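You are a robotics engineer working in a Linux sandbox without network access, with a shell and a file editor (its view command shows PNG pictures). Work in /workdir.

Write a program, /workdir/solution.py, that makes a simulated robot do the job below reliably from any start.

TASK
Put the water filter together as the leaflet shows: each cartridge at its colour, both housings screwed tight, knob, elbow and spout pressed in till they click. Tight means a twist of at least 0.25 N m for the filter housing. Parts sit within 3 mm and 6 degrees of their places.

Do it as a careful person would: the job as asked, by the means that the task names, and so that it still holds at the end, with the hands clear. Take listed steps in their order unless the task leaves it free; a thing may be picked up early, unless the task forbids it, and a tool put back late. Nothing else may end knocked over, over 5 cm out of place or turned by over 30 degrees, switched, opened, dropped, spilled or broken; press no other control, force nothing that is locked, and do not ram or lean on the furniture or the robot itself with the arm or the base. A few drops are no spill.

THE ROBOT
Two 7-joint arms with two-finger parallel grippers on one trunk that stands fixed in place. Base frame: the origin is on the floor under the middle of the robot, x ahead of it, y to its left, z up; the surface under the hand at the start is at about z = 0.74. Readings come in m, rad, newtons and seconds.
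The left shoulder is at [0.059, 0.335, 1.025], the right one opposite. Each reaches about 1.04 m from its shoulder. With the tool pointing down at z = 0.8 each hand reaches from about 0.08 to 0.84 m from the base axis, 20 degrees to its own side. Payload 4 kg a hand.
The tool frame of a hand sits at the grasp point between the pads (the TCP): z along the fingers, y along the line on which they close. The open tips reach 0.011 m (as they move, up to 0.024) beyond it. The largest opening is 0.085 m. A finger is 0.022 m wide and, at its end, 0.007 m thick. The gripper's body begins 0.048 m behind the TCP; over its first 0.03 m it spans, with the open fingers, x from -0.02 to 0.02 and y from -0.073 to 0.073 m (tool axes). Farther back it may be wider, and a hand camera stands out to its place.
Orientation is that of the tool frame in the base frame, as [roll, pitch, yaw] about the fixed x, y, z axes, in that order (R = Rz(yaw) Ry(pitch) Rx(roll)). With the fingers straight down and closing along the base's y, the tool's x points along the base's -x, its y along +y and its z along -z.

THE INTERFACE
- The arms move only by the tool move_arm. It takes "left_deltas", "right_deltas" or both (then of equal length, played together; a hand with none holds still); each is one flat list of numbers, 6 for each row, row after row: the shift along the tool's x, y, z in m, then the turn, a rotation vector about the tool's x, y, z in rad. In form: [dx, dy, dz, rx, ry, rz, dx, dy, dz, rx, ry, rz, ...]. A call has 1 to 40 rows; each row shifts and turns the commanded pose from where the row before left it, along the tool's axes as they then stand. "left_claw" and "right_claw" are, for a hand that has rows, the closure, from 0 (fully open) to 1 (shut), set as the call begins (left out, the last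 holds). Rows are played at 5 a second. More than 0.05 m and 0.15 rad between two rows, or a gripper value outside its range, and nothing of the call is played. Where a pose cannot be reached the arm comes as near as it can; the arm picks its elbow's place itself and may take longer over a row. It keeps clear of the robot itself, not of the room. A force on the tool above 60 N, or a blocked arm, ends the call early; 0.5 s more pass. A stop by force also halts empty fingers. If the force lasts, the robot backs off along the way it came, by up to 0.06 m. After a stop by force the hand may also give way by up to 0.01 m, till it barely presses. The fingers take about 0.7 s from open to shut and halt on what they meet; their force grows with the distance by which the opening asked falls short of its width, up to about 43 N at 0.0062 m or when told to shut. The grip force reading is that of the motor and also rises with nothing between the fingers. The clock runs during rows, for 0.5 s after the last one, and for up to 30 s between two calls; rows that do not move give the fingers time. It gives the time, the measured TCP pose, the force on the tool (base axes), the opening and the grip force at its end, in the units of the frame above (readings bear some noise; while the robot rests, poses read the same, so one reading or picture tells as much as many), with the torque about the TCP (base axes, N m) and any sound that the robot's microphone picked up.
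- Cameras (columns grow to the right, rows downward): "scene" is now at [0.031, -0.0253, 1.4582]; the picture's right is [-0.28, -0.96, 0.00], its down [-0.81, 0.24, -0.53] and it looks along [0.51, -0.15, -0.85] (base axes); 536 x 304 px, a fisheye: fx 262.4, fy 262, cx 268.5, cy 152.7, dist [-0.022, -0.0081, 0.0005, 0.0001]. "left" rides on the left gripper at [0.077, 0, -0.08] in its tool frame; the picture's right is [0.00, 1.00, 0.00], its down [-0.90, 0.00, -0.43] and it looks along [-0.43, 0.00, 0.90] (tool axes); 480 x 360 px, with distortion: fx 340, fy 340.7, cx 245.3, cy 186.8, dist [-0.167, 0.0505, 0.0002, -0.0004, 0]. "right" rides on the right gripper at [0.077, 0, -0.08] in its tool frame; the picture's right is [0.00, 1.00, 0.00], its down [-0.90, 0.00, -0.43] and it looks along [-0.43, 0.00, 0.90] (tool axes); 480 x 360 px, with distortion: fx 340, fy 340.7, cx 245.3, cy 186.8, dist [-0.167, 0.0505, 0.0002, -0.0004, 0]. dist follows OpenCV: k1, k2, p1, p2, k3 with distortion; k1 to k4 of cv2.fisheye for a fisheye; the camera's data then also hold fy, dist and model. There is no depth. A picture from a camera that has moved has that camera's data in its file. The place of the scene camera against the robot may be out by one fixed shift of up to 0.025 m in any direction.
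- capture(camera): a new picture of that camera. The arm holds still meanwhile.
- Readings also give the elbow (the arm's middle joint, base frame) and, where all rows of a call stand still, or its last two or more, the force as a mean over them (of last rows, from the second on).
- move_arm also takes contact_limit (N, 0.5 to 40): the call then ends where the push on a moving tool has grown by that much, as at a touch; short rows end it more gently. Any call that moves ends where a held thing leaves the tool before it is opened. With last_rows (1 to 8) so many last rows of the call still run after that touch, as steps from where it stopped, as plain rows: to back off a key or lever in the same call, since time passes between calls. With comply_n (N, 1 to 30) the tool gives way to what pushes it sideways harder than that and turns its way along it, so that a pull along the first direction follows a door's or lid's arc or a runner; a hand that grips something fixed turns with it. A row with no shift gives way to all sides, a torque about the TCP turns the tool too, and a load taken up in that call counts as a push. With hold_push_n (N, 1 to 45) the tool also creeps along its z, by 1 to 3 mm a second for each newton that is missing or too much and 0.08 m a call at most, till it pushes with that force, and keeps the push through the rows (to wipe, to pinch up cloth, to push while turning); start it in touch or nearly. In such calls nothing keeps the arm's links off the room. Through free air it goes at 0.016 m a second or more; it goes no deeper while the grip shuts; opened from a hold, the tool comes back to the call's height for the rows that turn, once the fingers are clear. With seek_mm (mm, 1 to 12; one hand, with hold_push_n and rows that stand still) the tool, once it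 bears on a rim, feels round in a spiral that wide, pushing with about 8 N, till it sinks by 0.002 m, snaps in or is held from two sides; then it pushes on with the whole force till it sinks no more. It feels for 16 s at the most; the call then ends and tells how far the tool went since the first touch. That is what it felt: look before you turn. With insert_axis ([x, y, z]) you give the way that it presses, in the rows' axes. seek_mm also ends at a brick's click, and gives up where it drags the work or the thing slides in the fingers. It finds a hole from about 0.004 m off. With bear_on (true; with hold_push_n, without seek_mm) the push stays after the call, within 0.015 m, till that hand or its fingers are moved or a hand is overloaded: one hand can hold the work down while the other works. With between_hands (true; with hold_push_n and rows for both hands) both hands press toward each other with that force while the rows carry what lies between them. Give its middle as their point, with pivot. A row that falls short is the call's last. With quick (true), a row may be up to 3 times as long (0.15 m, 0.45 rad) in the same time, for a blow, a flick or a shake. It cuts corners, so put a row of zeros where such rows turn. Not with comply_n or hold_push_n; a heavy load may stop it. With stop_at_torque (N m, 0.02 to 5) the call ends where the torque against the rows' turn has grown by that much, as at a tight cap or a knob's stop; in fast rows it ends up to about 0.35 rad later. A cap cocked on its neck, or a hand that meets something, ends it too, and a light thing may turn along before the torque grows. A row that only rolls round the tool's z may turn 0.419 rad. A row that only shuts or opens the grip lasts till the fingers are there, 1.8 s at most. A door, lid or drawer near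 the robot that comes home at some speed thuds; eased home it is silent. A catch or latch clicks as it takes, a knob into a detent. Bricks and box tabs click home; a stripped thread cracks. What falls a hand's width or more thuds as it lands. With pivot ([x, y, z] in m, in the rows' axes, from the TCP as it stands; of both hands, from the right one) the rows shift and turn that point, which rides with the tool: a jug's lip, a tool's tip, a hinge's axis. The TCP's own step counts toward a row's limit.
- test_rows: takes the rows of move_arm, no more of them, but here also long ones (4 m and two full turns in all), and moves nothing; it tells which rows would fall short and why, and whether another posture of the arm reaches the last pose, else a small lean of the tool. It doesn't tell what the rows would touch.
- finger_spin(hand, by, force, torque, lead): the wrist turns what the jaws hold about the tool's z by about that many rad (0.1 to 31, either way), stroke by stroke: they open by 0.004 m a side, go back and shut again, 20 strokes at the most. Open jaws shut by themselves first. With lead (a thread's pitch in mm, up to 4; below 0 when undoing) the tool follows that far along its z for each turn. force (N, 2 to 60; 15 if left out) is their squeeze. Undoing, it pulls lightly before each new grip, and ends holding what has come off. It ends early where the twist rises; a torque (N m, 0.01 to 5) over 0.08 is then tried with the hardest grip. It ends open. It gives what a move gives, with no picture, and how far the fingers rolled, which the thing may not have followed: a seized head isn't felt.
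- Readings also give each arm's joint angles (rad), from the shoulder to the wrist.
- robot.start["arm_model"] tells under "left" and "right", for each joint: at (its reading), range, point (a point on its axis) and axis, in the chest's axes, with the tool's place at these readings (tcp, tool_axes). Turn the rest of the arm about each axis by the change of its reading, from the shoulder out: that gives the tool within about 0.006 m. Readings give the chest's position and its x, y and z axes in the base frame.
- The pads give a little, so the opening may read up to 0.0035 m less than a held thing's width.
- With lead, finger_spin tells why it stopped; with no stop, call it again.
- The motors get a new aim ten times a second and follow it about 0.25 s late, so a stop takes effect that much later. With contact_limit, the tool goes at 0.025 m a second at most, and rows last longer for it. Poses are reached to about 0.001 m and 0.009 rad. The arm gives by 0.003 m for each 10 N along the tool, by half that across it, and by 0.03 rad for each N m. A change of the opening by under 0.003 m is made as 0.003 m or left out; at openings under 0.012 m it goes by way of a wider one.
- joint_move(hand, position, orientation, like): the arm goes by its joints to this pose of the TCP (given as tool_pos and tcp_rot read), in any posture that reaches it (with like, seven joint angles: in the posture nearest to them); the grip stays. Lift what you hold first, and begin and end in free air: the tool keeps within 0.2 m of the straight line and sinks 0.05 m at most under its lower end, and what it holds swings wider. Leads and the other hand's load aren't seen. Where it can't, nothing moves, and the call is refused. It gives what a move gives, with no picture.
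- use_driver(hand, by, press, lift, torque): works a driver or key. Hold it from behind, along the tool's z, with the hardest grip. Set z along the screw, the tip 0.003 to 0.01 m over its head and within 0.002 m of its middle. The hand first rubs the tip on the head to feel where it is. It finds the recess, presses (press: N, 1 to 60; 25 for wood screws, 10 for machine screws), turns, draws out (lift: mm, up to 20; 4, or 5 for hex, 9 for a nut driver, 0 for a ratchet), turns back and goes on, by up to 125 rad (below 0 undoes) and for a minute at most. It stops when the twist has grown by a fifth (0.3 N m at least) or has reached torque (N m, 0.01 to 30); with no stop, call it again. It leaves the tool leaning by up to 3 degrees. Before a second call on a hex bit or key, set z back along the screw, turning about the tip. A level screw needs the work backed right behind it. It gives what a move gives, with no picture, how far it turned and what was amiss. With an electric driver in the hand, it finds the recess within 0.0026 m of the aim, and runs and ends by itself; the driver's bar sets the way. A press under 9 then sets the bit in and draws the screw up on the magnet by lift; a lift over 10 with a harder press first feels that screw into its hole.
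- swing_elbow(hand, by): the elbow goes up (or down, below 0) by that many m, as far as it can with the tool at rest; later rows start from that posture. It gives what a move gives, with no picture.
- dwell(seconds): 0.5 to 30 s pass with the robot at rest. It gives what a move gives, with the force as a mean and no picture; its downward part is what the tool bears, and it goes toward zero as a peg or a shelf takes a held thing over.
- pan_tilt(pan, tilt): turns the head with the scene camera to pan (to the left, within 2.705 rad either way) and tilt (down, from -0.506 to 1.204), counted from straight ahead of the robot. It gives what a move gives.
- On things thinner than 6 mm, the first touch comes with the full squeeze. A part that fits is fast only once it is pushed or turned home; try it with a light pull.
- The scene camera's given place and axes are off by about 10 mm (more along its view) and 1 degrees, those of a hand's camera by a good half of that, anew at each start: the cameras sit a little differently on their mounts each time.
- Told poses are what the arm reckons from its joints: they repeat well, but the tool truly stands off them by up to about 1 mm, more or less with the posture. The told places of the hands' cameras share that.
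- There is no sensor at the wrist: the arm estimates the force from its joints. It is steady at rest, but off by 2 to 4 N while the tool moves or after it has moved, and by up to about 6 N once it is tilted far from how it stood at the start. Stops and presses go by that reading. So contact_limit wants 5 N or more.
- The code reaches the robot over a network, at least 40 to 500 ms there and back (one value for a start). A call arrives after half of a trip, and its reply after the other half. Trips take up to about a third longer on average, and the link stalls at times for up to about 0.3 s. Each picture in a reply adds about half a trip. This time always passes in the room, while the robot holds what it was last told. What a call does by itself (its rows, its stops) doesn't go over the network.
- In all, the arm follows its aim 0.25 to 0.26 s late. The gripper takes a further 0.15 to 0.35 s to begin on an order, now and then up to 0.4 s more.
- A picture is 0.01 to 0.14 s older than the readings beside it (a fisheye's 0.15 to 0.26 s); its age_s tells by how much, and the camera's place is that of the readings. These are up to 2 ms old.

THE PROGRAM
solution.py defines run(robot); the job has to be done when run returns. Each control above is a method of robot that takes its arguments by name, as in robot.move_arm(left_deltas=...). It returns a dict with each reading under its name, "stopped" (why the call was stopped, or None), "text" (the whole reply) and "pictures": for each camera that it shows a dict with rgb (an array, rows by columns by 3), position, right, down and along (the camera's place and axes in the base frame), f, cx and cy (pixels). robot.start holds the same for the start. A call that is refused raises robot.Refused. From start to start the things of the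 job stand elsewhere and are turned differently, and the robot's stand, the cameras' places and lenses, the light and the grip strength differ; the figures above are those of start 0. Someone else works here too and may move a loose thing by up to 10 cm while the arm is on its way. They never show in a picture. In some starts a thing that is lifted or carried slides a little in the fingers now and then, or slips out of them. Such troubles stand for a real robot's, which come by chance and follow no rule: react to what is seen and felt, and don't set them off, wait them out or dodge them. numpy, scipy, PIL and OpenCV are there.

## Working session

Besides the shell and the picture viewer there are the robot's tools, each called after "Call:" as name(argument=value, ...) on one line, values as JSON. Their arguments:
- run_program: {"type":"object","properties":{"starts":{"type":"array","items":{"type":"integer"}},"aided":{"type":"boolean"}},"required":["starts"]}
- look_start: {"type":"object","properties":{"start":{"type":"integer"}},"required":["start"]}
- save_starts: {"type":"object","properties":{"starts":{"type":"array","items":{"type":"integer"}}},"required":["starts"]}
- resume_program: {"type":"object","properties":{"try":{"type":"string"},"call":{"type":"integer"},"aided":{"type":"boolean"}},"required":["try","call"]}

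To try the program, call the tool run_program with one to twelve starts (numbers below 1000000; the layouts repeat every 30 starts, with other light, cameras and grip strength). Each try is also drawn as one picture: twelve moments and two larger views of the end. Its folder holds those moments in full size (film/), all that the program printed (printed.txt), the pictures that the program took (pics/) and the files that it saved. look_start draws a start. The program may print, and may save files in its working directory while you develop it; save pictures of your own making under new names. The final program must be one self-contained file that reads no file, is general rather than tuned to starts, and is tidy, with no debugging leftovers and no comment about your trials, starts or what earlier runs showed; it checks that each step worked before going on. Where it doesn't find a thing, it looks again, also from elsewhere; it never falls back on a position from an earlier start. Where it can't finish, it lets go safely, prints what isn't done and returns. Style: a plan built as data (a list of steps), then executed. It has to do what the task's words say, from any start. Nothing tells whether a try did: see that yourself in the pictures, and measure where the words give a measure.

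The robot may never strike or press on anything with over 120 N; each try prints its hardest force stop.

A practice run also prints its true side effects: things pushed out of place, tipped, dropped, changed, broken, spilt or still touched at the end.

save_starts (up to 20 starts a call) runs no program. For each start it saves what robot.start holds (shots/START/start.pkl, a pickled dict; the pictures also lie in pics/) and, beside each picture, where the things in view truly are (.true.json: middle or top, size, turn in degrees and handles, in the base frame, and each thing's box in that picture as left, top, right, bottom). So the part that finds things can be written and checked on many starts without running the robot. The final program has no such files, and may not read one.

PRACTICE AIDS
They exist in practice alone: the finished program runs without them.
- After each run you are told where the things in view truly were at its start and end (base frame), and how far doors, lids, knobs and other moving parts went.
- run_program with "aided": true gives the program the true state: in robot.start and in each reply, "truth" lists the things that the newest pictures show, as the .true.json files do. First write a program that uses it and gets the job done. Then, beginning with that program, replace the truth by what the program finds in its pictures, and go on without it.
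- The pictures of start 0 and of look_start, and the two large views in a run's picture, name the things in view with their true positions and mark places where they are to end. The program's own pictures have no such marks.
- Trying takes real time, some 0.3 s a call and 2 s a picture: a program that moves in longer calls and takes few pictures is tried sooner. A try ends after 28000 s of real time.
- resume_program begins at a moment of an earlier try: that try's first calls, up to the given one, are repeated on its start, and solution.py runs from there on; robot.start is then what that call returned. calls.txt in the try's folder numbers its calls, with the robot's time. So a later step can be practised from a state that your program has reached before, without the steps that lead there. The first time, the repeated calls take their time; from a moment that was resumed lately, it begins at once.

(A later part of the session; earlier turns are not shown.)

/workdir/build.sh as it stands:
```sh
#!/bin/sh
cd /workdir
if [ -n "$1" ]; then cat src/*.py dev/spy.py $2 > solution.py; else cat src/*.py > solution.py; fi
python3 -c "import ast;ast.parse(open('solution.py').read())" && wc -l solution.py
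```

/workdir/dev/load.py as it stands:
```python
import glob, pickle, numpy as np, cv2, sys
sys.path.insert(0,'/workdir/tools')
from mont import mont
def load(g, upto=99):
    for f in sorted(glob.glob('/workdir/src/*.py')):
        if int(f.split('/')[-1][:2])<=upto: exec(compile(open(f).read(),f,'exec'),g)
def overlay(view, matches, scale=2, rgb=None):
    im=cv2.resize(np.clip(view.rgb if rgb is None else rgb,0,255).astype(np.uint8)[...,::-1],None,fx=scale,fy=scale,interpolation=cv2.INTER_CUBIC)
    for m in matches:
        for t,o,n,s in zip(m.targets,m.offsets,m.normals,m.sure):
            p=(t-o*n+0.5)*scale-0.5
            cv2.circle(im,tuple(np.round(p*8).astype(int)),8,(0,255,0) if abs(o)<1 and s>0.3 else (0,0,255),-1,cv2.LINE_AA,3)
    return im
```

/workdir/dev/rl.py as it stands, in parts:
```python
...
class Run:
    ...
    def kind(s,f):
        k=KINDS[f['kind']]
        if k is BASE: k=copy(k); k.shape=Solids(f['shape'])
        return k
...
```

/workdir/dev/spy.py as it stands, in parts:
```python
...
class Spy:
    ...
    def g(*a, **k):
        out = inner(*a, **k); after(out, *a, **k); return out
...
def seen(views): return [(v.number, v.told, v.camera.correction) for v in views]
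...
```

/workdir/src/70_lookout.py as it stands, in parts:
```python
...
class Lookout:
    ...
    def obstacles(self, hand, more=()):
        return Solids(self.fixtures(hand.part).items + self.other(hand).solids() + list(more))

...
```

```bash
cd /workdir; cat src/57_scene.py; cat dev/dry2.py dev/mock.py dev/spy.py
```

```text
# ---------------------------------------------------------------- what is known of the scene

class Body:
    """One thing, with its pose once it has been found."""

    def __init__(self, kind):
        self.kind, self.T, self.fast = kind, None, False
        self.last_seen = self.rest = None
        self.hunted = False

    @property
    def middle(self):
        return place(self.T, self.kind.middle)

    def lose(self):
        if self.T is not None:
            self.T, self.last_seen, self.hunted = None, self.middle, False

    def solids(self):
        return [] if self.T is None else self.kind.shape.at(self.T)


def best_views(views, point, most=6):
    return sorted((view for view in views if view.shows(point)), key=lambda view: np.linalg.norm(view.eye - point))[:most]


class Scene:
    """The things on the table, and how they are found in views."""

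    def __init__(self, chance):
        self.chance = chance
        self.base, self.board, self.leaflet, self.tray = map(Body, (copy(BASE), BOARD, LEAFLET, TRAY))
        self.parts = [Body(kind) for kind in (RESIN, HOUSING, HOUSING, SEAL, SEAL, KNOB, ELBOW, SPOUT, PLEATED,
                                              CENTRER, CENTRER)]

    def solids(self, *without):
        table = block((250, -1500, -200), (1500, 1500, 0), TABLE, 0, pose(p=TABLE_HEIGHT * UP))
        bodies = [self.base, self.board, self.leaflet, self.tray] + self.parts
        return table + [item for body in bodies if body not in without for item in body.solids()]

    def join(self, part, seat):
        """Makes a part one with the base."""
        self.parts.remove(part)
        self.base.kind.shape = Solids(self.base.kind.shape.items + part.kind.shape.at(seat))

    def on_base(self, part):
        return np.all(np.abs(place(inverse(self.base.T), part.middle) - mm(0, 0, 140)) < mm(135, 50, 100))

    def move_base(self, T):
        """Puts the base at this pose, with what lies on it."""
        for part in [part for part in self.parts if part.T is not None and self.on_base(part)]:
            part.T = T @ inverse(self.base.T) @ part.T
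        self.base.T = T

    def find_base(self, views):
        """Searches the views for the base, round where it was."""
        guess = nudged(self.base.T, self.chance.normal(size=(6000, 6)) * mm(60, 60, 0, 0, 0, 300))
        guess = pose(frame(UP, guess[:, :3, 0]), guess[:, :3, 3])
        fit = max((Fit(self.base.kind, T, views, self.solids(self.base, self.tray), np.multiply(SLIDING, 5), (9, 6, 4, 3, 2))
                   for T in search(BASE, Evidence(views, []), guess, None, self.chance)[0]), key=lambda fit: fit.share)
        if fit.share > 0.45:
            self.move_base(fit.T)
        return fit.share > 0.45

    def track_base(self, views, point):
        """Follows the base, which may slide on its board; a point of it matters most.

        The arms reckon their places a little differently, so the base is put where the first view has it, and the
        other views are set right by what they show of it. Returns the views that show it.
        """
        base, others, shown = self.base, self.solids(self.base, self.tray), []
        level = pose(frame(UP, base.T[:3, 0]), np.r_[base.T[:2, 3], TABLE_HEIGHT])
        for view in views:
            fit = follow(base.kind, level, [view], others, SLIDING, self.chance)
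            if fit.share < 0.6:
                wider = follow(base.kind, level, [view], others, np.multiply(SLIDING, 5), self.chance)
                fit = wider if wider.share > fit.share + 0.1 else fit
            if fit.share > (0.45 if fit.found > 150 else 0.65) and fit.found > 20:
                T = self.anchor(view, fit.T, point)
                if shown:
                    view.told = base.T @ inverse(T) @ view.told
                else:
                    self.move_base(T)
                shown.append(view)
        return shown

    def anchor(self, view, T, point):
        """The base's pose that best fits what a view shows of it round this point."""
        items, piece = self.base.kind.shape.items, copy(self.base.kind)
        gaps = np.array([Solids([item]).distance(point[None], 1.0)[0] for item in items])
        for radius in gaps.min() + mm(80, 35):
            piece.shape, piece.middle = Solids(compress(items, gaps < radius)), point
            others = self.solids(self.base, self.tray) + list(compress(self.base.kind.shape.at(T), gaps >= radius))
            fit = Fit(piece, T, [view], others, (0.001,) * 3 + (0.002,) * 3, (3, 2, 2))
            T = fit.T if fit.found > 20 else T
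        return T

    def track(self, part, views, spread, axes=None, elsewhere=()):
        """Follows a part that is expected within spread of where it was, or elsewhere; tells how well it fits, if at all."""
        others = self.solids(part, self.tray)
        fit = max((follow(part.kind, T, views, others, spread, self.chance, axes) for T in (part.T, *elsewhere)),
                  key=lambda fit: fit.share)
        if fit.share < 0.5:
            wider = follow(part.kind, part.T, views, others, np.multiply(spread, 3), self.chance, axes)
            fit = wider if wider.share > fit.share + 0.1 else fit
        if fit.share < 0.3 or fit.latest < 0.2:
            return 0.0
        part.T = fit.T
        return fit.share

    def find_station(self, views):
        """Finds the base and the board under it, and with them the errors of the cameras' mounts."""
        evidence = Evidence(views, [])
        guess = guesses(BASE, evidence, mm(300, -550, 780), mm(1000, 550, 800), self.chance)
        for T in search(BASE, evidence, guess, None, self.chance, slack=0.008)[0][:3]:
            for view in views:
                view.camera.correction = np.eye(4)
            base, board, share = calibrate(views, T, T, (16, 14, 12, 10, 8, 6, 4, 3, 2, 2))
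            if share > 0.6:
                self.base.T, self.board.T = base, board
                return True
        return False

    def find_leaflet(self, views):
        """Looks for the leaflet's print behind the board."""
        guess = nudged(self.board.T @ pose(p=mm(0, 160, 0)), self.chance.normal(size=(5000, 6)) * mm(40, 25, 0, 0, 0, 60))
        T, score = search(LEAFLET, Evidence(views, self.board.solids()), guess, None, self.chance)
        self.leaflet.T, self.leaflet.score = T[0], score[0]
        return score[0] > 0.3

    def find_tray(self, views):
        evidence = Evidence(views, self.board.solids() + self.leaflet.solids())
        middle = self.board.T[:3, 3]
        guess = guesses(TRAY, evidence, middle + mm(-400, -700, 20), middle + mm(400, 700, 80), self.chance)
        T, score = search(TRAY, evidence, guess, None, self.chance)
        fits = [Fit(TRAY, t, views, self.solids(self.tray), (0.02, 0.02, 1e-4, 1e-4, 1e-4, 0.2), (14, 10, 7, 5, 3, 2))
                for t in T[:3]]
        self.tray.T, self.tray.score = max(fits, key=lambda fit: fit.found).T, score[0]

    def standing(self, kind, low, high, ground):
        """Upright poses of a part all over a region, and in the stands if it has a stem."""
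        x, y = np.meshgrid(*(np.arange(a, b, 0.006) for a, b in zip(low[:2], high[:2])))
        spots, eye = np.c_[x.ravel(), y.ravel(), np.full(x.size, TABLE_HEIGHT)], (low + high) / 2 + 30 * UP
        if kind.stem:
            spots = np.repeat(np.r_[apply(self.board.T, mm(*((*xy, 14) for xy in STANDS))),
                                    apply(self.base.T, mm((*INLET, 46), (*OUTLET, 46)))], 200, axis=0)
        else:
            spots = eye + unit(spots - eye) * ground.cast(eye, unit(spots - eye))[0].clip(0, 31)[:, None]
        return pose(about(2, self.chance.uniform(-np.pi, np.pi, len(spots))), spots)

    def fit(self, part, T, views):
        """Fits a part freely, and then, if it seems to stand upright, standing on what is under it."""
        kind, others = part.kind, self.solids(part, self.tray)
        fit = Fit(kind, T, views, others, ADRIFT)
        if kind.stem or abs(fit.T[2, 2]) < 0.97:
            return fit
        R = frame(np.sign(fit.T[2, 2]) * UP, fit.T[:3, 0])
        T = pose(R, place(fit.T, kind.middle) - R @ kind.middle + 0.006 * UP)
        ground = Solids(others)
        for _ in range(3):
            T = shifted(T, -clearance(kind, T, ground) * UP)
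        level = Fit(kind, T, views, others, RESTING, (3, 2, 2))
        return level if level.share > 0.85 * fit.share else fit

    def find(self, part, views, near=None):
        """Searches the views for a part, on and round the board or near a point; tells whether it was found."""
        kind = part.kind
        corners = apply(self.board.T, mm(*oblong(450, 330, 0))) if near is None else near + mm((130,) * 3, (-130,) * 3)
        low, high = np.r_[corners.min(axis=0)[:2], TABLE_HEIGHT], np.r_[corners.max(axis=0)[:2], TABLE_HEIGHT + 0.11]
        known = [body for body in self.parts + [self.leaflet] if body is not part]
        evidence = Evidence(views, self.base.solids()[1:] + [item for body in known for item in body.solids()])
        ground = Solids(self.solids(part, self.tray))
        guess = np.r_[guesses(kind, evidence, low, high, self.chance), self.standing(kind, low, high, ground)]
        found, score = search(kind, evidence, guess, ground, self.chance)
        best, rating = None, 0.0
        for T in found[score > score[0] - 0.12]:
            showing = best_views(views, place(T, kind.heart))
            turned = nudged(T, (0, 0, 0, np.pi, 0, 0), kind.middle if kind is not HOUSING else kind.heart)
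            for fit in (self.fit(part, t, showing) for t in ([T, turned] if kind.round else [T])):
                amiss = max(abs(clearance(kind, fit.T, ground)) - 0.003, 0)
                merit = fit.share * evidence.agreement(kind, fit.T[None], 0.002)[0] - 30 * amiss
                if merit > rating:
                    best, rating = fit, merit
        part.rating = rating
        if rating > 0.2:
            part.T = best.T
            if kind in (SEAL, CENTRER, KNOB) and part.T[2, 2] < 0:
                part.T = nudged(part.T, (0, 0, 0, np.pi, 0, 0), kind.middle)
        return rating > 0.2


"""Dry run of the job with stubbed perception."""
import sys, os, pickle, numpy as np
sys.path.insert(0,'/workdir/dev')
from mock import Mock
def one(st):
    os.makedirs(f'/tmp/dry_start{st}',exist_ok=True); os.chdir(f'/tmp/dry_start{st}')
    g={}; exec(compile(open('/workdir/solution.py').read(),'/workdir/solution.py','exec'),g)
    f=pickle.load(open(f'/workdir/data/fit{st%30}.pkl','rb')); S=g['Scene']; left=list(f['parts'])
    def station(s,v): s.base.T,s.board.T=f['B'],f['D']; return True
    def leaflet(s,v): s.leaflet.T=f['L']; return True
    def tray(s,v): s.tray.T=f['Y']
    def find(s,p,v,near=None):
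        for i,(n,T) in enumerate(left):
            if n==p.kind.name: p.T=T; del left[i]; return True
    S.find_station,S.find_leaflet,S.find_tray,S.find=station,leaflet,tray,find
    g['calibrate']=lambda v,a,b,r:(a,b,1)
    S.track_base=lambda s,v,p:v or [0]; S.anchor=lambda s,v,p:None
    def track(s,part,views,spread,axes=None,elsewhere=()):
        if elsewhere and (part.kind.name!='filter housing' or part.fast) and (part.kind.name!='sealing ring' or 'slip' in seen): part.T=elsewhere[0]
        return True
    S.track=track; seen=set()
    H=g['Hand']; shut=H.shut
    def sh(h,w,*a): m.aim=w; shut(h,w,*a); m.aim=0
    H.shut=sh
    class M(Mock):
        aim=0; strokes=0
        def close(s,h,w): return max(w,s.aim)
        def move_arm(s,**k):
            r=Mock.move_arm(s,**k); fr=sys._getframe(); names=[]
            while fr: names.append(fr.f_code.co_name); fr=fr.f_back
            if 'slip_down' in names: seen.add('slip')
            if 'push' in names and ('click_in' in names or g['SPY']['job'].scene.parts.__len__()==1): r['heard']='snap'
            if 'stop_at_torque' in k:
                s.strokes+=1
                if s.strokes%3==0: r['left_ft_torque']=r['right_ft_torque']=[0,0,.6]
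            return r
    m=M(g,st); g['run'](m); print(st,'t',round(m.t),'calls',m.calls,flush=True)
if __name__=='__main__':
    from multiprocessing import Pool
    Pool(2,maxtasksperchild=1).map(one,list(map(int,sys.argv[1:])),1)
"""Kinematic stand-in for the robot, to dry-run programs."""
import pickle, numpy as np, sys, os
from scipy.spatial.transform import Rotation
class Mock:
    class Refused(Exception): pass
    def __init__(s,g,start):
        s.g=g; s.start=pickle.load(open(f'/workdir/shots/{start%30}/start.pkl','rb')); st=s.start
        ch=g['pose'](np.transpose(st['chest axes']),st['chest position'])
        s.arm={h:g['Arm'](st['arm_model'][h],ch) for h in('left','right')}
        s.q={h:np.array(st[h+'_joint angles']) for h in s.arm}; s.w={h:.0852 for h in s.arm}; s.t=0; s.calls=0
        s.mount={h:g['inverse'](g['tool_pose'](st,h))@g['View'](None,st['pictures'][h]).told for h in s.arm}
    def reply(s,**k):
        s.calls+=1
        r=dict(t=round(s.t,1),stopped=None,text='',pictures={})
        for h in s.arm:
            T=s.arm[h].forward(s.q[h])[0]
            r.update({h+'_tool_pos':T[:3,3].tolist(),h+'_tcp_rot':Rotation.from_matrix(T[:3,:3]).as_euler('xyz').tolist(),h+'_joint angles':np.round(s.q[h],4).tolist(),h+'_gripper_width':s.w[h],h+'_wrist_force':[0,0,0],h+'_ft_torque':[0,0,0],h+'_gripper_force':0})
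        r.update(k); return r
    def joint_move(s,hand,position,orientation,like):
        s.t+=1+np.abs(np.array(like)-s.q[hand]).max()/.37; s.q[hand]=np.array(like); return s.reply()
    def move_arm(s,**k):
        for h in s.arm:
            if h+'_claw' in k: s.w[h]=s.close(h,.0852*(1-k[h+'_claw'])); s.t+=1.5
            if h+'_deltas' in k:
                T=s.arm[h].forward(s.q[h])[0]; rows=np.reshape(k[h+'_deltas'],(-1,6)); s.t+=.8+.2*len(rows)
                assert len(rows)<=40
                for r in rows:
                    assert np.linalg.norm(r[:3])<=.05 and np.linalg.norm(r[3:])<=.15
                    T=s.g['nudged'](T,r); q=s.arm[h].solve(T,s.q[h])
                    if q is None: print('MOCK: row out of reach',h); break
                    s.q[h]=q
        return s.reply()
    def close(s,h,w): return w
    def capture(s,camera):
        C=s.arm[camera].forward(s.q[camera])[0]@s.mount[camera]
        return dict(pictures={camera:dict(s.start['pictures'][camera],position=C[:3,3],right=C[:3,0],down=C[:3,1],along=C[:3,2])},stopped=None,text='')
if __name__=='__main__':
    for st in map(int,sys.argv[1:]):
        os.makedirs(f'/tmp/dry_start{st}',exist_ok=True); os.chdir(f'/tmp/dry_start{st}')
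        g={}; exec(compile(open('/workdir/solution.py').read(),'/workdir/solution.py','exec'),g)
        m=Mock(g,st); g['run'](m); print(st,'t',round(m.t),'calls',m.calls)


# ---------------------------------------------------------------- development aids
import os, sys, time, pickle, traceback
START = int(os.getcwd().split('start')[-1])
LOG, DUMP = open('log.txt', 'w'), open('dump.pkl', 'wb')
SPY = dict(t=0.0, n=0, pics=0, truth=[], job=None)
MID = {'swan neck spout': mm(21.5, 0, 63), 'valve knob': mm(0, 0, 10), 'inlet elbow': mm(-8, 0, 22), 'filter base': mm(0, 0, 44)}
def log(*a): print(f"{SPY['t']:6.1f}", *a, file=LOG, flush=True)
def dump(**k): pickle.dump(dict(k, t=SPY['t'], n=SPY['n']), DUMP); DUMP.flush()
def r_(v, k=1, d=1): return ' '.join(f'{x:.{d}f}' for x in np.ravel(v) * k)
def where():
    f, names = sys._getframe(2), []
    while f:
        if f.f_code.co_name not in ('call', 'rows', 'f', 'g', '<lambda>', 'persist', 'run', 'plain_run', '<module>', 'advance', 'bring', '<listcomp>', '<genexpr>') and 'Mishap' in f.f_globals: names.append(f.f_code.co_name)
        f = f.f_back
    return '/'.join(names[::-1][-4:])
def versus(kind, P):
    ts = [t for tr in SPY['truth'][-2:] for t in tr or [] if t['name'] == kind.name]
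    if not ts or P is None: return 'no truth'
    c = place(P, MID.get(kind.name, kind.middle)); t = min(ts[::-1], key=lambda t: round(np.linalg.norm(t['centre'] - c), 2))
    yaw = '' if kind.round else f" yaw {np.degrees(wrapped(np.arctan2(P[1, 0], P[0, 0]) - np.radians(t['yaw']))):.1f}"
    return f"ERR {r_(c - t['centre'], 1000)} tilt {np.degrees(angle_between(P[:3, 2], UP)):.1f}/{t['tilt']}{yaw} true {r_(t['centre'], 1000, 0)}"
class Spy:
    def __init__(s, r): s.r = r; s.start = r.start; s.Refused = r.Refused
    def __getattr__(s, n):
        def f(**k):
            SPY['n'] += 1
            try: r = getattr(s.r, n)(**k)
            except s.r.Refused as e: log('#', SPY['n'], where(), n, 'REFUSED', str(e)[:150]); raise
            if n == 'capture':
                SPY['pics'] += 1; SPY['truth'].append(r.get('truth')); log('#', SPY['n'], where(), 'pic', SPY['pics'], k['camera']); return r
            SPY['t'] = r['t']; h = k.get('hand') or ('left' if 'left_deltas' in k else 'right')
            job = SPY['job']; p = np.array(r[h + '_tool_pos'])
            if job and job.scene.base.T is not None: p = place(inverse(job.scene.base.T), p)
            opts = ' '.join(f'{a}={b:.2f}' for a, b in k.items() if isinstance(b, (int, float)))
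            rows = len(k[h + '_deltas']) // 6 if h + '_deltas' in k else ''
            log('#', SPY['n'], where(), h[0].upper(), n[:5], rows, opts, '| p', r_(p, 1000), '| F', r_(r[h + '_wrist_force']), '| M', r_(r[h + '_ft_torque'], 1, 2), '| w', r_(r[h + '_gripper_width'], 1000), f"g{r[h + '_gripper_force']:.0f}",
                f"STOP {r['stopped'][:70]}" if r['stopped'] else '', f"HEARD {r['heard']}" if r.get('heard') else '')
            return r
        return f
def wrap(cls, name, after):
    inner = getattr(cls, name)
    def g(*a, **k):
        out = inner(*a, **k); after(out, *a, **k); return out
    setattr(cls, name, g)
def tag(view, self, hand):
    view.number = SPY['pics']; dump(what='view', number=view.number, side=hand.side, told=view.told, tool=view.tool, hands=view.hands, truth=SPY['truth'][-1])
wrap(Lookout, 'view', tag)
def seen(views): return [(v.number, v.told, v.camera.correction) for v in views]
plain_follow = follow
def follow(kind, T, views, others, spread, chance, axes=None):
    c = time.process_time(); fit = plain_follow(kind, T, views, others, spread, chance, axes)
    log('  follow', kind.name, where(), [v.number for v in views], f'share {fit.share:.2f} n {fit.found:.0f} moved', r_(place(fit.T, kind.middle) - place(T, kind.middle), 1000), f'{np.degrees(np.linalg.norm(difference(T, fit.T)[3:])):.1f}deg', versus(kind, fit.T), f'cpu {time.process_time() - c:.1f}')
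    dump(what='follow', kind=kind.name, shape=kind.shape.items, T=T, views=seen(views), others=others, spread=spread, axes=axes, out=fit.T, share=fit.share, where=where())
    return fit
def found(ok, self, part, views, near=None):
    SPY['truth'].append([t for v in views for t in SPY['truth'][:] [SPY['index'][v.number]] or []]); SPY['truth'].append(SPY['truth'][-1])
    log('  find', part.kind.name, len(views), f'rating {part.rating:.2f}', versus(part.kind, part.T))
SPY['index'] = {}
wrap(Lookout, 'view', lambda view, *a: SPY['index'].update({view.number: len(SPY['truth']) - 1}))
wrap(Scene, 'find', found)
wrap(Job, '__init__', lambda out, self, robot: SPY.update(job=self))
wrap(Job, 'survey', lambda out, self: dump(what='scene', B=self.scene.base.T, D=self.scene.board.T, L=self.scene.leaflet.T, Y=self.scene.tray.T, parts=[(p.kind.name, p.T) for p in self.scene.parts], cor={h.side: h.camera.correction for h in self.hands}))
plain_route = Hand.route
def route(hand, goal, obstacles, chance):
    c = time.process_time()
    try: return plain_route(hand, goal, obstacles, chance)
    finally:
        if time.process_time() - c > 2: log('  slow route', where(), f'{time.process_time() - c:.0f} s'); dump(what='route', side=hand.side, q=hand.q, goal=goal, balls=hand.balls(), obstacles=obstacles.items, readings={k: v for k, v in hand.readings.items() if k.startswith(('left', 'right'))})
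Hand.route = route
plain_print = print
def print(*a, **k):
    plain_print(*a, **k) if k or not str(a[0]).startswith('done:') else None
    if not k: log('====', *a, f'(cpu {time.process_time():.0f})')
plain_run = run
def run(robot):
    try: plain_run(Spy(robot))
    except Exception: log(traceback.format_exc()); raise
    plain_print('end', SPY['t'], 'calls', SPY['n'], 'pics', SPY['pics'], 'cpu', round(time.process_time()))
```

```bash
cd /workdir; cat src/62_grips.py; cat dev/t3.py dev/x2.py
```

```text
# ---------------------------------------------------------------- ways to hold and to fit the parts

SPINS = pose(about(2, np.arange(24) * np.pi / 12))
Grip = namedtuple("Grip", "T width opening")

# The pads, width apart and this deep from their tips, pinch the part at this height on its z or so far aside (mm).
# The tool leans from that z by each of the tilts (degrees), about the line on which the jaws close.
Hold = namedtuple("Hold", "width height depth tilts cost aside axes", defaults=(0.0, 0.0, np.eye(4)))


def room_in(solids, poses, balls):
    """The least room between some solids and a set of balls, for each pose of these."""
    return (solids.distance(apply(poses, balls[:, :3]), 0.06) - balls[:, 3]).min(axis=-1)


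def can_grip(kind, T, width, opening):
    """For tool poses in a part's frame: whether the open hand gets there, and then only the pads touch the part."""
    pads_shut = pad_balls(width)
    fits = room_in(kind.shape, T, hand_balls(width)[len(pads_shut):]) > 0.002
    if opening > width:
        for pad in np.split(pads_shut, 2):
            fits &= np.abs(room_in(kind.shape, T, pad) - 0.0007) < 0.0018
        for back in (0.0, 0.012, 0.03):
            fits[fits] = room_in(kind.shape, backed(T[fits], back), hand_balls(opening)) > 0.003
    return fits


def foot_hidden(T):
    """A cost for a tool pose, in a part's frame, whose camera looks down along the part and misses its foot."""
    return 3 * max(0.5 - angle_between(place(T, mm(*HAND_CAMERA)), UP), 0)


class Grips:
    """Tool poses in a part's frame: a row for each way to hold it and, if it is round, a column for each turn."""

    def __init__(self, kind, holds, gaps=(12, 5)):
        self.kind, rows = kind, []
        for hold, gap in product(holds, gaps):
            width, opening = mm(hold.width, hold.width + 2 * gap)
            tilts = np.radians(sorted({side * tilt for tilt in hold.tilts for side in (-1, 1)} - {-180}))
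            R = about(1, tilts) @ about(0, np.pi)
            pinch = mm(0, hold.aside, hold.height) + 0.0053 * np.abs(np.sin(tilts))[:, None] * UP
            T = hold.axes @ SPINS @ pose(R, pinch - (fingertip(width) - hold.depth / 1000) * R[:, :, 2])[:, None]
            T = T if kind.round else T.reshape(-1, 1, 4, 4)
            rows += [(t, (width, opening), hold.cost + 0.3 * (gap < gaps[0]) + foot_hidden(t[0]))
                     for t in T[can_grip(kind, T[:, 0], width, opening)]]
        self.T, self.jaws, self.cost = map(np.array, zip(*rows))

    def one(self, row, column):
        return Grip(self.T[row, column], *self.jaws[row])

    def levelled(self, T):
        """The same grips, turned a little so that some close level on a part that lies at this pose."""
        x, y, z = T[2, :3]
        out = copy(self)
        out.T = pose(about(2, wrapped(len(SPINS) * np.arctan2(y, x)) / len(SPINS) * (abs(z) < 0.9))) @ self.T
        return out

    def varied(self, T, chance, count=9000):
        """Less neat grips for a part that lies awkwardly: slid along the pads and turned about the pinch."""
        tools = T @ self.T
        rows, columns = chance.choice(np.argwhere((tools[..., 2, 2] < -0.3) & (np.abs(tools[..., 2, 1]) < 0.4)), count).T
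        step = chance.uniform(-1, 1, (count, 6)) * (0.006, 0, 0.0025, 0.13, 0.5, 0.13)
        out = copy(self)
        out.T, out.jaws = nudged(self.T[rows, columns], step, 0.018 * UP)[:, None], self.jaws[rows]
        out.cost = self.cost[rows] + np.linalg.norm(step * (60, 0, 100, 3, 0.5, 3), axis=1)
        keep = np.zeros(count, bool)
        for jaws in np.unique(out.jaws, axis=0):
            same = np.all(out.jaws == jaws, axis=1)
            keep[same] = can_grip(self.kind, out.T[same, 0], *jaws)
        out.T, out.jaws, out.cost = out.T[keep], out.jaws[keep], out.cost[keep]
        return out


class Fitting:
    """How a kind of part goes to its seat; heights in mm above the seat.

    It meets a guide at each of its entries, counts as in once it has sunk so far, and is let go at rest by opening
    the jaws by release. Where it clicks, the grip may push it with that force, and the fingertips press on its top.
    """

    def __init__(self, kind, holds, entries, sunk, rest=0, release=10, push=0, top=None, gaps=(12, 5), room=0.7):
        self.kind, self.holds, self.gaps, self.push, self.top = kind, holds, gaps, push, top
        self.entries, (self.sunk, self.rest, self.release, self.room) = mm(*entries), mm(sunk, rest, release, room)

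    @cached_property
    def grips(self):
        return Grips(self.kind, self.holds, self.gaps)

    def way_in(self, tool):
        """The way of a tool that has this pose when its part is seated: down from above, and back."""
        resting = shifted(tool, self.rest * UP)
        return [shifted(tool, (self.entries[0] + 0.04) * UP), shifted(tool, self.entries[-1] * UP), resting,
                backed(resting, 0.03), backed(resting, 0.075)]

    def way_out(self, tool):
        """The way of a tool that grips a part at this pose: in along the fingers, and up."""
        return [backed(tool, 0.1), backed(tool, 0.035), tool, shifted(tool, max(self.entries[0] + 0.03, 0.09) * UP)]


def from_above(width, height, depth=5.7, steepest=40):
    return [Hold(width, height, depth, (tilt,), 0.012 * tilt) for tilt in range(0, steepest + 1, 10)]


SIDEWAYS = 45, 60, 75, 90
CARTRIDGE_HOLDS = from_above(33.6, 66, 14) + [Hold(33.6, height, 13, SIDEWAYS) for height in (22, 42, 60)]
FITTINGS = {fitting.kind: fitting for fitting in (
    Fitting(SEAL, [Hold(6.5, 6.7, 5.7, (tilt,), 0.2 * tilt, side * 22.3) for tilt, side in product((0, 4, 8, 15), (-1, 1))],
            (14,), 19, rest=17.5, release=6.3, gaps=(7.5,), room=-3),
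    Fitting(PLEATED, CARTRIDGE_HOLDS, (18,), 6),
    Fitting(RESIN, CARTRIDGE_HOLDS, (18,), 6),
    Fitting(CENTRER, from_above(41.8, 7, steepest=60), (10,), 7.5, top=7),
    Fitting(HOUSING, from_above(48.5, 90, 14) + [Hold(48.5, height, 16, SIDEWAYS) for height in (42, 62, 82)],
            (102, 10), 8.2, rest=6),
    Fitting(KNOB, from_above(24.8, 10) + [Hold(24.8, 5, 10, (45, 60, 90, 120, 150, 180), 0.3)], (13,), 6,
            push=26, top=18),
    Fitting(ELBOW, from_above(17.2, 23) + from_above(14.6, 36.5)
            + [Hold(17.2, 21.5, 5.5, (50, 60, 75, 90), 0.4), Hold(17.2, 12.5, 5.5, (60, 75, 90, 105, 120)),
               Hold(9.2, 1, 5.7, (135, 160, 180), 0.5),
               Hold(42.5, -4, 6, range(15, 180, 15), 0.3, axes=pose(about(1, -np.pi / 2), mm(0, 0, 21.25)))], (14,), 9,
            top=42.5),
    Fitting(SPOUT, [Hold(7.8, 40, 7, (20, 30, 40, 50, 60, 75)), Hold(7.8, 65, 3.5, (60, 90, 120), 0.8),
                    Hold(7.8, 85, 8, (0, 15), 1.2)], (14,), 9, push=50))}


def rated(hand, tools, jaws, way, obstacles, steepest, room=0.0007):
    """Costs of tool poses (n, m, 4, 4) with the way that each stands for; jaws are each row's shut and open width."""
    tilt = angle_between(tools[..., :3, 2], -UP)
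    cost, jaws = np.full(tilt.shape, np.inf), np.asarray(jaws)
    for shut, opened in np.unique(jaws, axis=0):
        chosen = np.all(jaws == (shut, opened), axis=1)[:, None] & (tilt < steepest)
        if chosen.any():
            cost[chosen] = hand.rate(way(tools[chosen]), np.r_[pad_balls(shut), hand_balls(opened)], obstacles, room)
    return cost + 0.35 * tilt ** 2


def cheapest(cost):
    return np.unravel_index(cost.argmin(), cost.shape)


class Planner:
    """Chooses hands and grips that bring a part of some kind to its seat, at once or from hand to hand."""

    def __init__(self, hands, fitting, seat):
        self.hands, self.fitting, self.seat, self.grips = hands, fitting, seat, fitting.grips
        self.seat_costs = {}

    def seating(self, hand, tools, widths, obstacles):
        jaws = np.c_[widths, widths + self.fitting.release]
        return rated(hand, self.seat @ tools, jaws, self.fitting.way_in, obstacles, 1.65, self.fitting.room)

    def best_seating(self, hand, grip, obstacles):
        """The cost and the tool's pose for seating a part that is held with this grip."""
        tools = (SPINS if self.fitting.kind.round else SPINS[:1]) @ grip.T
        cost = self.seating(hand, tools[None], np.array([grip.width]), obstacles)[0]
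        return cost.min(), self.seat @ tools[cost.argmin()]

    def row_costs(self, hand, obstacles):
        """What it costs this hand to seat the part with each row of the grips."""
        if hand not in self.seat_costs:
            self.seat_costs[hand] = self.seating(hand, self.grips.T, self.grips.jaws[:, 0], obstacles).min(axis=1)
        return self.seat_costs[hand]

    def best_taking(self, taker, held, obstacles):
        """The cost and the grip with which a hand takes over a part that is held like this, and seats it."""
        loose = held.width + self.fitting.release
        giver = Solids(hand_solids(held.T, held.width) + hand_solids(backed(held.T, 0.003), loose))
        costs = self.row_costs(taker, obstacles) + self.grips.cost + 1.5
        best = np.inf, None
        for row in np.argsort(costs):
            if costs[row] >= best[0]:
                break
            tools, balls = self.grips.T[row], np.r_[tuple(map(hand_balls, self.grips.jaws[row]))]
            room = room_in(giver, np.array([backed(tools, back) for back in (0.0, 0.015, 0.04)]), balls).min(axis=0)
            cost = costs[row] + np.where(room > 0.0025, 100 * np.maximum(0.01 - room, 0), np.inf)
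            if cost.min() < best[0]:
                best = cost.min(), self.grips.one(row, cost.argmin())
        return best

    def picking(self, hand, T, grips, obstacles):
        """What it costs this hand to pick a part up from this pose with each of the grips."""
        tools = T @ grips.T
        cost = rated(hand, tools, grips.jaws, self.fitting.way_out, obstacles, 1.1, 0.0)
        return cost + grips.cost[:, None] + 2 * tools[..., 2, 1] ** 2

    def best_pick(self, T, obstacles):
        """The cost, the hand and the grip of the best pick from this pose that leads to the seat."""
        grips = self.grips.levelled(T)
        picks = {hand: self.picking(hand, T, grips, obstacles) for hand in self.hands}
        best = np.inf, None, None
        for hand, cost in picks.items():
            total = cost + self.row_costs(hand, obstacles)[:, None]
            if total.min() < best[0]:
                best = total.min(), hand, grips.one(*cheapest(total))
        for (hand, cost), taker in zip(picks.items(), self.hands[::-1]):
            for row in np.argsort(cost.min(axis=1))[:8]:
                if cost[row].min() + self.row_costs(taker, obstacles).min() + 1.5 >= best[0]:
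                    break
                grip = grips.one(row, cost[row].argmin())
                total = cost[row].min() + self.best_taking(taker, grip, obstacles)[0]
                if total < best[0]:
                    best = total, hand, grip
        return best

    def any_pick(self, T, obstacles, chance):
        """The cost, the hand and the grip of a pick that at least gets the part out of where it lies."""
        best = np.inf, None, None
        for grips, hand in product((self.grips.levelled(T), self.grips.varied(T, chance)), self.hands):
            cost = self.picking(hand, T, grips, obstacles)
            if cost.min(initial=np.inf) < best[0]:
                best = cost.min(), hand, grips.one(*cheapest(cost))
        return best


# planner feasibility on the true layouts
from load import *
load(globals(),62)
from mock import Mock
import time, os
from multiprocessing import Pool
SEATS=[(SEAL,(-45,12,44)),(SEAL,(45,12,44)),(PLEATED,(-45,12,58)),(RESIN,(45,12,58)),(CENTRER,(-45,12,140)),(CENTRER,(45,12,140)),(HOUSING,(-45,12,48)),(HOUSING,(45,12,48)),(KNOB,(105,-28,50)),(ELBOW,(-105,12,46)),(SPOUT,(105,20,46))]
def scene_of(k):
    f=pickle.load(open(f'/workdir/data/fit{k}.pkl','rb')); sc=Scene(np.random.default_rng(0))
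    sc.base.T,sc.board.T,sc.leaflet.T,sc.tray.T=f['B'],f['D'],f['L'],f['Y']; left=list(f['parts'])
    for p in sc.parts:
        for i,(n,T) in enumerate(left):
            if n==p.kind.name: p.T=T; del left[i]; break
    return sc
def one(k):
    sc=scene_of(k); m=Mock(globals(),k); rd=dict(m.start); H=[Hand(m,s,rd) for s in('left','right')]; o=f'{k:2d}'; t0=time.process_time()
    for K,xyz in SEATS:
        if os.environ.get('ONLY') and K.name.split()[0] not in os.environ['ONLY']:
            ps=[p for p in sc.parts if p.kind is K and p.T is not None]
            if ps: sc.join(ps[0],pose(p=mm(*xyz)))
            continue
        seat=pose(p=mm(*xyz)); pl=Planner(H,FITTINGS[K],sc.base.T@seat); opts=[]
        for p in sc.parts:
            if p.kind is K and p.T is not None: opts.append((*pl.best_pick(p.T,Solids(TRUNK+sc.solids(p))),p))
        if not opts: o+=' |  --   '; continue
        c,h,g,p=min(opts,key=lambda x:x[0]-6*np.sign(xyz[0])*place(inverse(sc.base.T),x[3].middle)[0]); ob=Solids(TRUNK+sc.solids(p))
        if h is None: c,h,g=pl.any_pick(p.T,ob,sc.chance); o+=f' | NONE {K.name[:4]} any {c:.1f} '+(f'{h.side} w{g.width*1000:.0f} {np.round((p.T@g.T)[:3,2],2)}' if h else '')
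        else:
            d,T=pl.best_seating(h,g,ob); t,g2=pl.best_taking(H[1-H.index(h)],g,ob) if d>1.5 else (np.inf,0)
            if t<d: T=pl.best_seating(H[1-H.index(h)],g2,ob)[1]
            tl=lambda T:round(np.degrees(angle_between(T[:3,2],-UP)))
            o+=f" | {h.side[0]}{'>' if t<d else ''} {tl(p.T@g.T)}/{tl(T)} {c:.1f} w{g.width*1000:.0f}"
        sc.join(p,seat)
    return o+f' t{time.process_time()-t0:.0f}'
if __name__=='__main__':
    t=time.process_time()
    for K,f in FITTINGS.items(): print(K.name,f.grips.T.shape[:2],end='; ')
    print(time.process_time()-t)
    for o in Pool(2).imap(one,list(map(int,sys.argv[1:])) or range(30)): print(o,flush=True)


GROUP = {95: 'seal', 96: 'seal', 45: 'stack', 60: 'stack', 68: 'stack', 69: 'stack', 65: 'spout', 66: 'spout', 73: 'spout', 90: 'spout'}.get(START, 'seal')
PLAN[:] = {'seal': PLAN[:2], 'stack': PLAN[2:8], 'small': PLAN[8:], 'spout': PLAN[10:]}[GROUP]
ATTEMPTS = 4
if GROUP == 'seal':
    plain_line_up = Job.line_up
    def line_up(self, hand, step, height):
        a = self.chance.uniform(0, 6.28)
        return shifted(plain_line_up(self, hand, step, height), 0.0015 * np.array([np.cos(a), np.sin(a), 0]))
    Job.line_up = line_up
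```

```bash
cd /workdir; export OMP_NUM_THREADS=1 OPENBLAS_NUM_THREADS=1
python3 - <<'E'
s=open('dev/dry2.py').read()
s=s.replace("S.track_base=lambda s,v,p:v or [0]; S.anchor=lambda s,v,p:None","S.track_base=lambda s,v,p:list(v); S.anchor=lambda s,v,p:None")
s=s.replace("""        if elsewhere and (part.kind.name!='filter housing' or part.fast) and (part.kind.name!='sealing ring' or 'slip' in seen): part.T=elsewhere[0]
        return True""","""        n=part.kind.name
        if elsewhere and (n!='filter housing' or part.fast) and (n!='sealing ring' or 'slip_down' in seen):
            part.T=elsewhere[0]
            if n=='centring ring' and 'press_level' not in seen: part.T=g['shifted'](part.T,[0,0,.003])
            if n=='inlet elbow' and 'swivel' not in seen: part.T=g['nudged'](part.T,[0,0,.004,0,0,.1])
        return 1.0""")
s=s.replace("            if 'slip_down' in names: seen.add('slip')\n","            seen.update(names)\n")
s=s.replace("""                if s.strokes%3==0: r['left_ft_torque']=r['right_ft_torque']=[0,0,.6]""","""                if s.strokes%3==0: r['left_ft_torque']=r['right_ft_torque']=[0,0,-.7]; r['stopped']='twist'""")
open('dev/dry2.py','w').write(s)
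s=open('dev/spy.py').read()
s=s.replace("obstacles=obstacles.items,","obstacles=[o.items for o in obstacles],")
open('dev/spy.py','w').write(s)
E
./build.sh dev; time timeout 560 python3 dev/dry2.py 0 5 2>&1 | tail -30
```

```text
2228 solution.py
end 866.1 calls 442 pics 133 cpu 33
5 t 866 calls 309
end 941.4 calls 468 pics 136 cpu 56
0 t 941 calls 332
real	0m56.234s
user	1m27.972s
sys	0m0.595s
```

```bash
cd /workdir; for d in runs/018_*; do echo $d $(tail -1 $d/printed.txt) $(stat -c %y $d/log.txt | cut -c12-19) $(stat -c %y $d/pics/$(ls $d/pics | head -1)| cut -c12-19); done; nproc; free -m; du -sh runs; df -h . | tail -1
```

```text
runs/018_start120 end 308.7 calls 126 pics 36 cpu 55 22:47:49 00:00:00
runs/018_start125 end 1653.9 calls 672 pics 189 cpu 288 23:36:15 00:00:00
runs/018_start126 end 1538.8 calls 713 pics 187 cpu 256 23:26:55 00:00:00
runs/018_start128 end 2299.7 calls 990 pics 290 cpu 417 23:48:39 00:00:00
runs/018_start129 end 1666.2 calls 767 pics 189 cpu 270 23:32:18 00:00:00
runs/018_start133 end 1704.5 calls 804 pics 224 cpu 303 23:34:06 00:00:00
runs/018_start134 end 1584.1 calls 661 pics 179 cpu 232 23:28:27 00:00:00
runs/018_start135 end 1128.3 calls 393 pics 173 cpu 123 23:02:15 00:00:00
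2
               total        used        free      shared  buff/cache   available
Mem:            3984         327        3587          13         303        3657
Swap:              0           0           0
1.8G	runs
/dev/vda        252G  3.3G   78G   4% /
```

```bash
cd /workdir; export OMP_NUM_THREADS=1 OPENBLAS_NUM_THREADS=1; ONLY=inlet timeout 560 python3 dev/t3.py 2>&1 | tail -32
```

```text
sealing ring (14, 24); pleated cartridge (66, 24); resin cartridge (66, 24); centring ring (26, 24); filter housing (54, 24); valve knob (40, 24); inlet elbow (1416, 1); swan neck spout (608, 1); 1.3674762239999998
 0 | NONE inle any 0.9 right w42 [ 0.21  0.15 -0.97] t15
 1 | l> 15/60 4.7 w42 t4
 2 | l> 47/60 4.9 w42 t8
 3 | l> 12/0 2.7 w17 t2
 4 | r 41/40 1.3 w15 t1
 5 | l> 15/10 6.9 w17 t3
 6 | NONE inle any 1.1 left w42 [-0.02 -0.05 -1.  ] t13
 7 | NONE inle any 1.1 left w42 [ 0.29 -0.04 -0.96] t4
 8 | NONE inle any 0.5 right w17 [ 0.24  0.08 -0.97] t8
 9 | NONE inle any 1.5 left w17 [ 0.   -0.44 -0.9 ] t10
10 | NONE inle any 1.7 left w42 [-0.04  0.04 -1.  ] t7
11 | NONE inle any 1.0 left w42 [ 0.04 -0.29 -0.96] t9
12 | NONE inle any 1.7 left w42 [ 0.17 -0.48 -0.86] t3
13 | NONE inle any 1.9 left w17 [ 0.36  0.32 -0.88] t5
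14 | r 41/40 1.6 w15 t1
15 | NONE inle any 0.6 left w17 [ 0.42  0.02 -0.91] t7
16 | l> 13/40 4.1 w17 t10
17 | l> 12/40 3.8 w17 t8
18 | NONE inle any 1.3 left w42 [ 0.25 -0.12 -0.96] t4
19 | l> 15/40 6.2 w17 t4
20 | NONE inle any 1.2 left w42 [ 0.06 -0.12 -0.99] t6
21 | l 17/10 4.2 w15 t10
22 |  --    t0
23 | r> 16/20 3.1 w17 t3
24 | NONE inle any 2.8 left w42 [-0.05 -0.06 -1.  ] t6
25 | NONE inle any 1.9 right w17 [ 0.1   0.22 -0.97] t8
26 | r 40/40 1.5 w15 t1
27 | NONE inle any 1.2 left w42 [ 0.31  0.03 -0.95] t7
28 | r> 7/40 3.8 w17 t8
29 | NONE inle any 1.2 left w42 [ 0.05  0.04 -1.  ] t8
```

```bash
cd /workdir; cat src/35_kinds.py; ls runs/018_start126; ls; git log --oneline 2>/dev/null | head
```

```text
# ---------------------------------------------------------------- the things (mm, z = 0 at each one's foot)

class Kind:
    """The shape of a thing, and the coloured balls that it is looked for by.

    A round thing looks the same however it is turned about its own z; a flat one can only stand upright.
    """

    def __init__(self, name, solids, tints=(), marks=None, round=True, flat=False, stem=0):
        self.name, self.shape, self.round, self.flat = name, Solids(solids), round, flat
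        self.balls = self.shape.balls(0.04 if flat else 0.007)
        centres, extent = self.shape.T[:, :3, 3], self.shape.extent
        self.middle = ((centres - extent).min(axis=0) + (centres + extent).max(axis=0)) / 2
        probes = Solids(marks).balls(0.022 if flat else 0.012) if marks else self.balls[np.isin(self.balls[:, 4], tints)]
        self.probes = probes if flat else probes[spread_out(probes[:, :3], 18)]
        self.heart = self.probes[:, :3].mean(axis=0)
        self.stem = stem / 1000
        self.balls = np.r_[self.balls, self.shape.rims()]
        self.bearing = self.balls[self.balls[:, 2] > self.stem]
        self.drawn = not self.shape.box.all()


def lines(points, radius, colour):
    return [item for a, b in zip(points, points[1:]) for item in rod(a, b, radius, colour)]


def oblong(x, y, z):
    return [(x, y, z), (-x, y, z), (-x, -y, z), (x, -y, z), (x, y, z)]


TABLE_HEIGHT = 0.74
BOSSES = {"pleated": (-45, 12), "resin": (45, 12)}
STANDS = (190, -115), (185, -35)
INLET, OUTLET, VALVE = (-105, 12), (105, 20), (105, -28)
DECK, BOARD_TOP = 44, 12

BASE = Kind("filter base",
            block((-125, -50, BOARD_TOP), (125, 50, DECK), WHITE, 0)
            + block((19, -43, DECK - 14), (71, -25, DECK + 0.2), ORANGE)
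            + [item for x, y in BOSSES.values() for item in post(x, y, DECK, 56, 21, DARK)
               + post(x, y, 56, 76, 4.75, DARK, edges=LIMBS)]
            + post(*INLET, DECK, 60, 10.8, BLUE) + post(*OUTLET, DECK, 60, 11, STEEL)
            + post(*VALVE, DECK, 50, 9, STEEL) + post(*VALVE, 50, 63, 3.5, STEEL, edges=LIMBS),
            marks=[item for x, y in BOSSES.values() for item in post(x, y, 28, 68, 18, DARK)]
            + post(*INLET, 43, 61, 8, BLUE) + rod((22, -34, DECK), (68, -34, DECK), 3, ORANGE)
            + lines([(-45, -34, DECK), (-105, -30, DECK)], 6, WHITE), round=False, flat=True)
BOARD = Kind("parts board",
             block((-300, -160, 0), (300, 120, 11), WOOD, 0) + block((-300, -160, 11), (300, 120, 11.5), MAT)
             + [block((x - 13.3, y - 13.3, 11), (x + 13.3, y + 13.3, 28), WOOD)[0] for x, y in STANDS]
             + [block((x - 28.4, -115.8, 11), (x + 28.4, -104.2, 19), WOOD)[0] for x in (-255, -170)], (WOOD,),
             round=False, flat=True)
LEAFLET_FACE = pose(about(0, -np.pi / 6))
LEAFLET = Kind("leaflet", block((-211, 0, 0), (211, 55, 305), WHITE, 0, LEAFLET_FACE)
               + block((-211, 110, 0), (211, 197, 200), WHITE, 0),
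               marks=Solids(lines([(-201, 0, 276), (-201, 0, 12), (201, 0, 12), (201, 0, 276)], 0.3, BLACK)
                            + lines([(-121, 0, 276), (-121, 0, 12)], 0.3, BLACK)
                            + lines([(-40, 0, 276), (-40, 0, 12)], 0.3, BLACK)
                            + lines([(-201, 0, 144), (80, 0, 144), (80, 0, 12)], 0.3, BLACK)
                            + lines([(-140, 0, 130), (-132, 0, 130), (-136, 0, 136)], 3, BLUE)
                            + lines([(-5, 0, 65), (37, 0, 63)], 2, BLUE)
                            + lines([(146, 0, 55), (160, 0, 55)], 2, ORANGE)).at(LEAFLET_FACE), round=False, flat=True)
TRAY = Kind("tray", block((-107, -142, 0), (107, 142, 28), WOOD, 0) + block((-115, -150, 28), (115, 150, 29.5), WOOD)
            + block((-85, -110, 30), (85, 110, 120), CLOTH, 0),
            marks=lines(oblong(105, 135, 28), 1, WOOD) + lines(oblong(126, 161, 28), 1, TABLE)
            + lines(oblong(15, 15, 50), 10, CLOTH), round=False, flat=True)
SEAL = Kind("sealing ring", post(0, 0, 0, 4, 25.75, RED, bore=21.6), (RED,))
PLEATED = Kind("pleated cartridge",
               post(0, 0, 5, 77, 16.7, PLEATS, edges=LIMBS) + post(0, 0, 0, 5, 17, GREY) + post(0, 0, 77, 82, 17, GREY)
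               + post(0, 0, 82, 92, 4.7, GREY),
               marks=post(0, 0, 5, 70, 12, PLEATS) + post(0, 0, 76, 84, 14, WHITE) + post(0, 0, 84, 92, 4, WHITE))
RESIN = Kind("resin cartridge", post(0, 0, 0, 82, 16.7, ORANGE) + post(0, 0, 82, 92, 4.6, ORANGE), (ORANGE,))
CENTRER = Kind("centring ring", post(0, 0, 0, 7, 20.9, DARK, bore=5), (DARK,))
HOUSING = Kind("filter housing",
               post(0, 0, 0, 23.5, 26.3, BLUE, bore=22) + post(0, 0, 23.5, 111, 24.4, GLASS), (BLUE,))
KNOB = Kind("valve knob", post(0, 0, 0, 18, 12.4, BLUE), (BLUE,))
ELBOW = Kind("inlet elbow",
             post(0, 0, 0, 14, 4.6, BLUE) + post(0, 0, 14, 28.5, 8.6, BLUE) + post(0, 0, 28.5, 42.5, 7.3, BLUE)
             + rod((0, 0, 36.8), (-24.5, 0, 36.8), 4.7, BLUE), (BLUE,), round=False, stem=14)
SPOUT = Kind("swan neck spout",
             post(0, 0, 0, 14, 4.6, STEEL) + post(0, 0, 14, 30, 8.7, STEEL)
             + post(0, 0, 30, 99.5, 3.8, STEEL, edges=LIMBS) + post(48, 0, 88.5, 99.5, 3.8, STEEL)
             + bend((24, 0, 99.5), (-1, 0, 0), (0, 0, 1), 24, (np.arange(8) + 0.5) * np.pi / 8, 7.6, STEEL),
             (STEEL,), round=False, stem=14)


calls.txt
dump.pkl
film
film.png
log.txt
pics
printed.txt
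solution.py
build.sh
data
dev
pics
runs
shots
solution.py
src
start0
tools
v
```

```bash
cd /workdir; cat dev/f.sh; grep -n "====" runs/018_start126/log.txt | tail -15; grep -n "====" runs/018_start125/log.txt | tail -5;  grep -n "====" runs/018_start128/log.txt | tail -12
```

```text
#!/bin/sh
# f.sh run:start t0 t1 pattern [width]
d=$(ls -d /workdir/runs/*${1%%:*}_start${1##*:})
awk -v a=$2 -v b=$3 '$1>=a && $1<=b' $d/log.txt | grep -v " pic " | grep -E "${4:-.}" | grep -v "${NOT:-follow filter base}" | sed -e 's/ true.*//' -e 's/ (cpu.*//' -e 's/[a-z_\/]*\/\([a-z_]*\/[a-z_]*\)/\1/' -e 's/move_ //' -e 's/stop_at_torque=0.50/ST/' -e 's/contact_limit=/c/' -e 's/\.00 / /' -e 's/STOP stopped in row \([0-9]*\).*/STOP \1/' -e "${M:-s/ | M [^|]*|/ |/}" -e 's/  */ /g' -e 's/follow //' -e 's/measure_grip.track/mg/' -e 's/\/track//' -e 's/\/play//' | cut -c1-${5:-140}
510: 753.1 ==== done: housing screwed over the pleated cartridge (cpu 156)
689:1085.6 ==== done: housing screwed over the resin cartridge (cpu 189)
756:1178.9 ==== done: knob clicked onto the valve (cpu 207)
808:1273.6 ==== elbow clicked into the blue port: the inlet elbow slipped out of the fingers (cpu 231)
868:1392.8 ==== elbow clicked into the blue port: the inlet elbow is held fast (cpu 240)
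882:1416.0 ==== elbow clicked into the blue port: the inlet elbow is held fast (cpu 241)
895:1431.9 ==== elbow clicked into the blue port: the inlet elbow is held fast (cpu 244)
908:1448.3 ==== elbow clicked into the blue port: the inlet elbow is held fast (cpu 245)
922:1469.6 ==== elbow clicked into the blue port: the inlet elbow is held fast (cpu 247)
935:1485.6 ==== elbow clicked into the blue port: the inlet elbow is held fast (cpu 249)
948:1501.1 ==== elbow clicked into the blue port: the inlet elbow is held fast (cpu 251)
961:1516.6 ==== elbow clicked into the blue port: the inlet elbow is held fast (cpu 253)
974:1533.4 ==== elbow clicked into the blue port: the inlet elbow is held fast (cpu 255)
977:1538.8 ==== not done: elbow clicked into the blue port (cpu 256)
978:1538.8 ==== not done: spout clicked into the chrome port (cpu 256)
748:1320.9 ==== done: knob clicked onto the valve (cpu 222)
758:1344.1 ==== elbow clicked into the blue port: the left hand met something on its way to the inlet elbow (cpu 226)
887:1519.7 ==== done: elbow clicked into the blue port (cpu 260)
902:1553.4 ==== spout clicked into the chrome port: the swan neck spout is held fast (cpu 262)
969:1637.2 ==== done: spout clicked into the chrome port (cpu 287)
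664: 944.3 ==== housing screwed over the pleated cartridge: the filter housing cannot be made out in the fingers (cpu 212)
862:1279.3 ==== done: housing screwed over the pleated cartridge (cpu 260)
1007:1537.0 ==== done: housing screwed over the resin cartridge (cpu 295)
1057:1614.4 ==== done: knob clicked onto the valve (cpu 314)
1123:1743.1 ==== elbow clicked into the blue port: the inlet elbow slipped out of the fingers (cpu 335)
1162:1823.1 ==== elbow clicked into the blue port: the right hand met something on its way to the inlet elbow (cpu 343)
1227:1957.2 ==== elbow clicked into the blue port: the inlet elbow has shifted in the fingers (cpu 360)
1244:1990.8 ==== elbow clicked into the blue port: the inlet elbow has moved (cpu 363)
1254:2003.5 ==== elbow clicked into the blue port: the inlet elbow is not where it was (cpu 366)
1383:2213.2 ==== done: elbow clicked into the blue port (cpu 402)
1390:2226.3 ==== spout clicked into the chrome port: the swan neck spout has moved (cpu 403)
1441:2283.6 ==== done: spout clicked into the chrome port (cpu 417)
```

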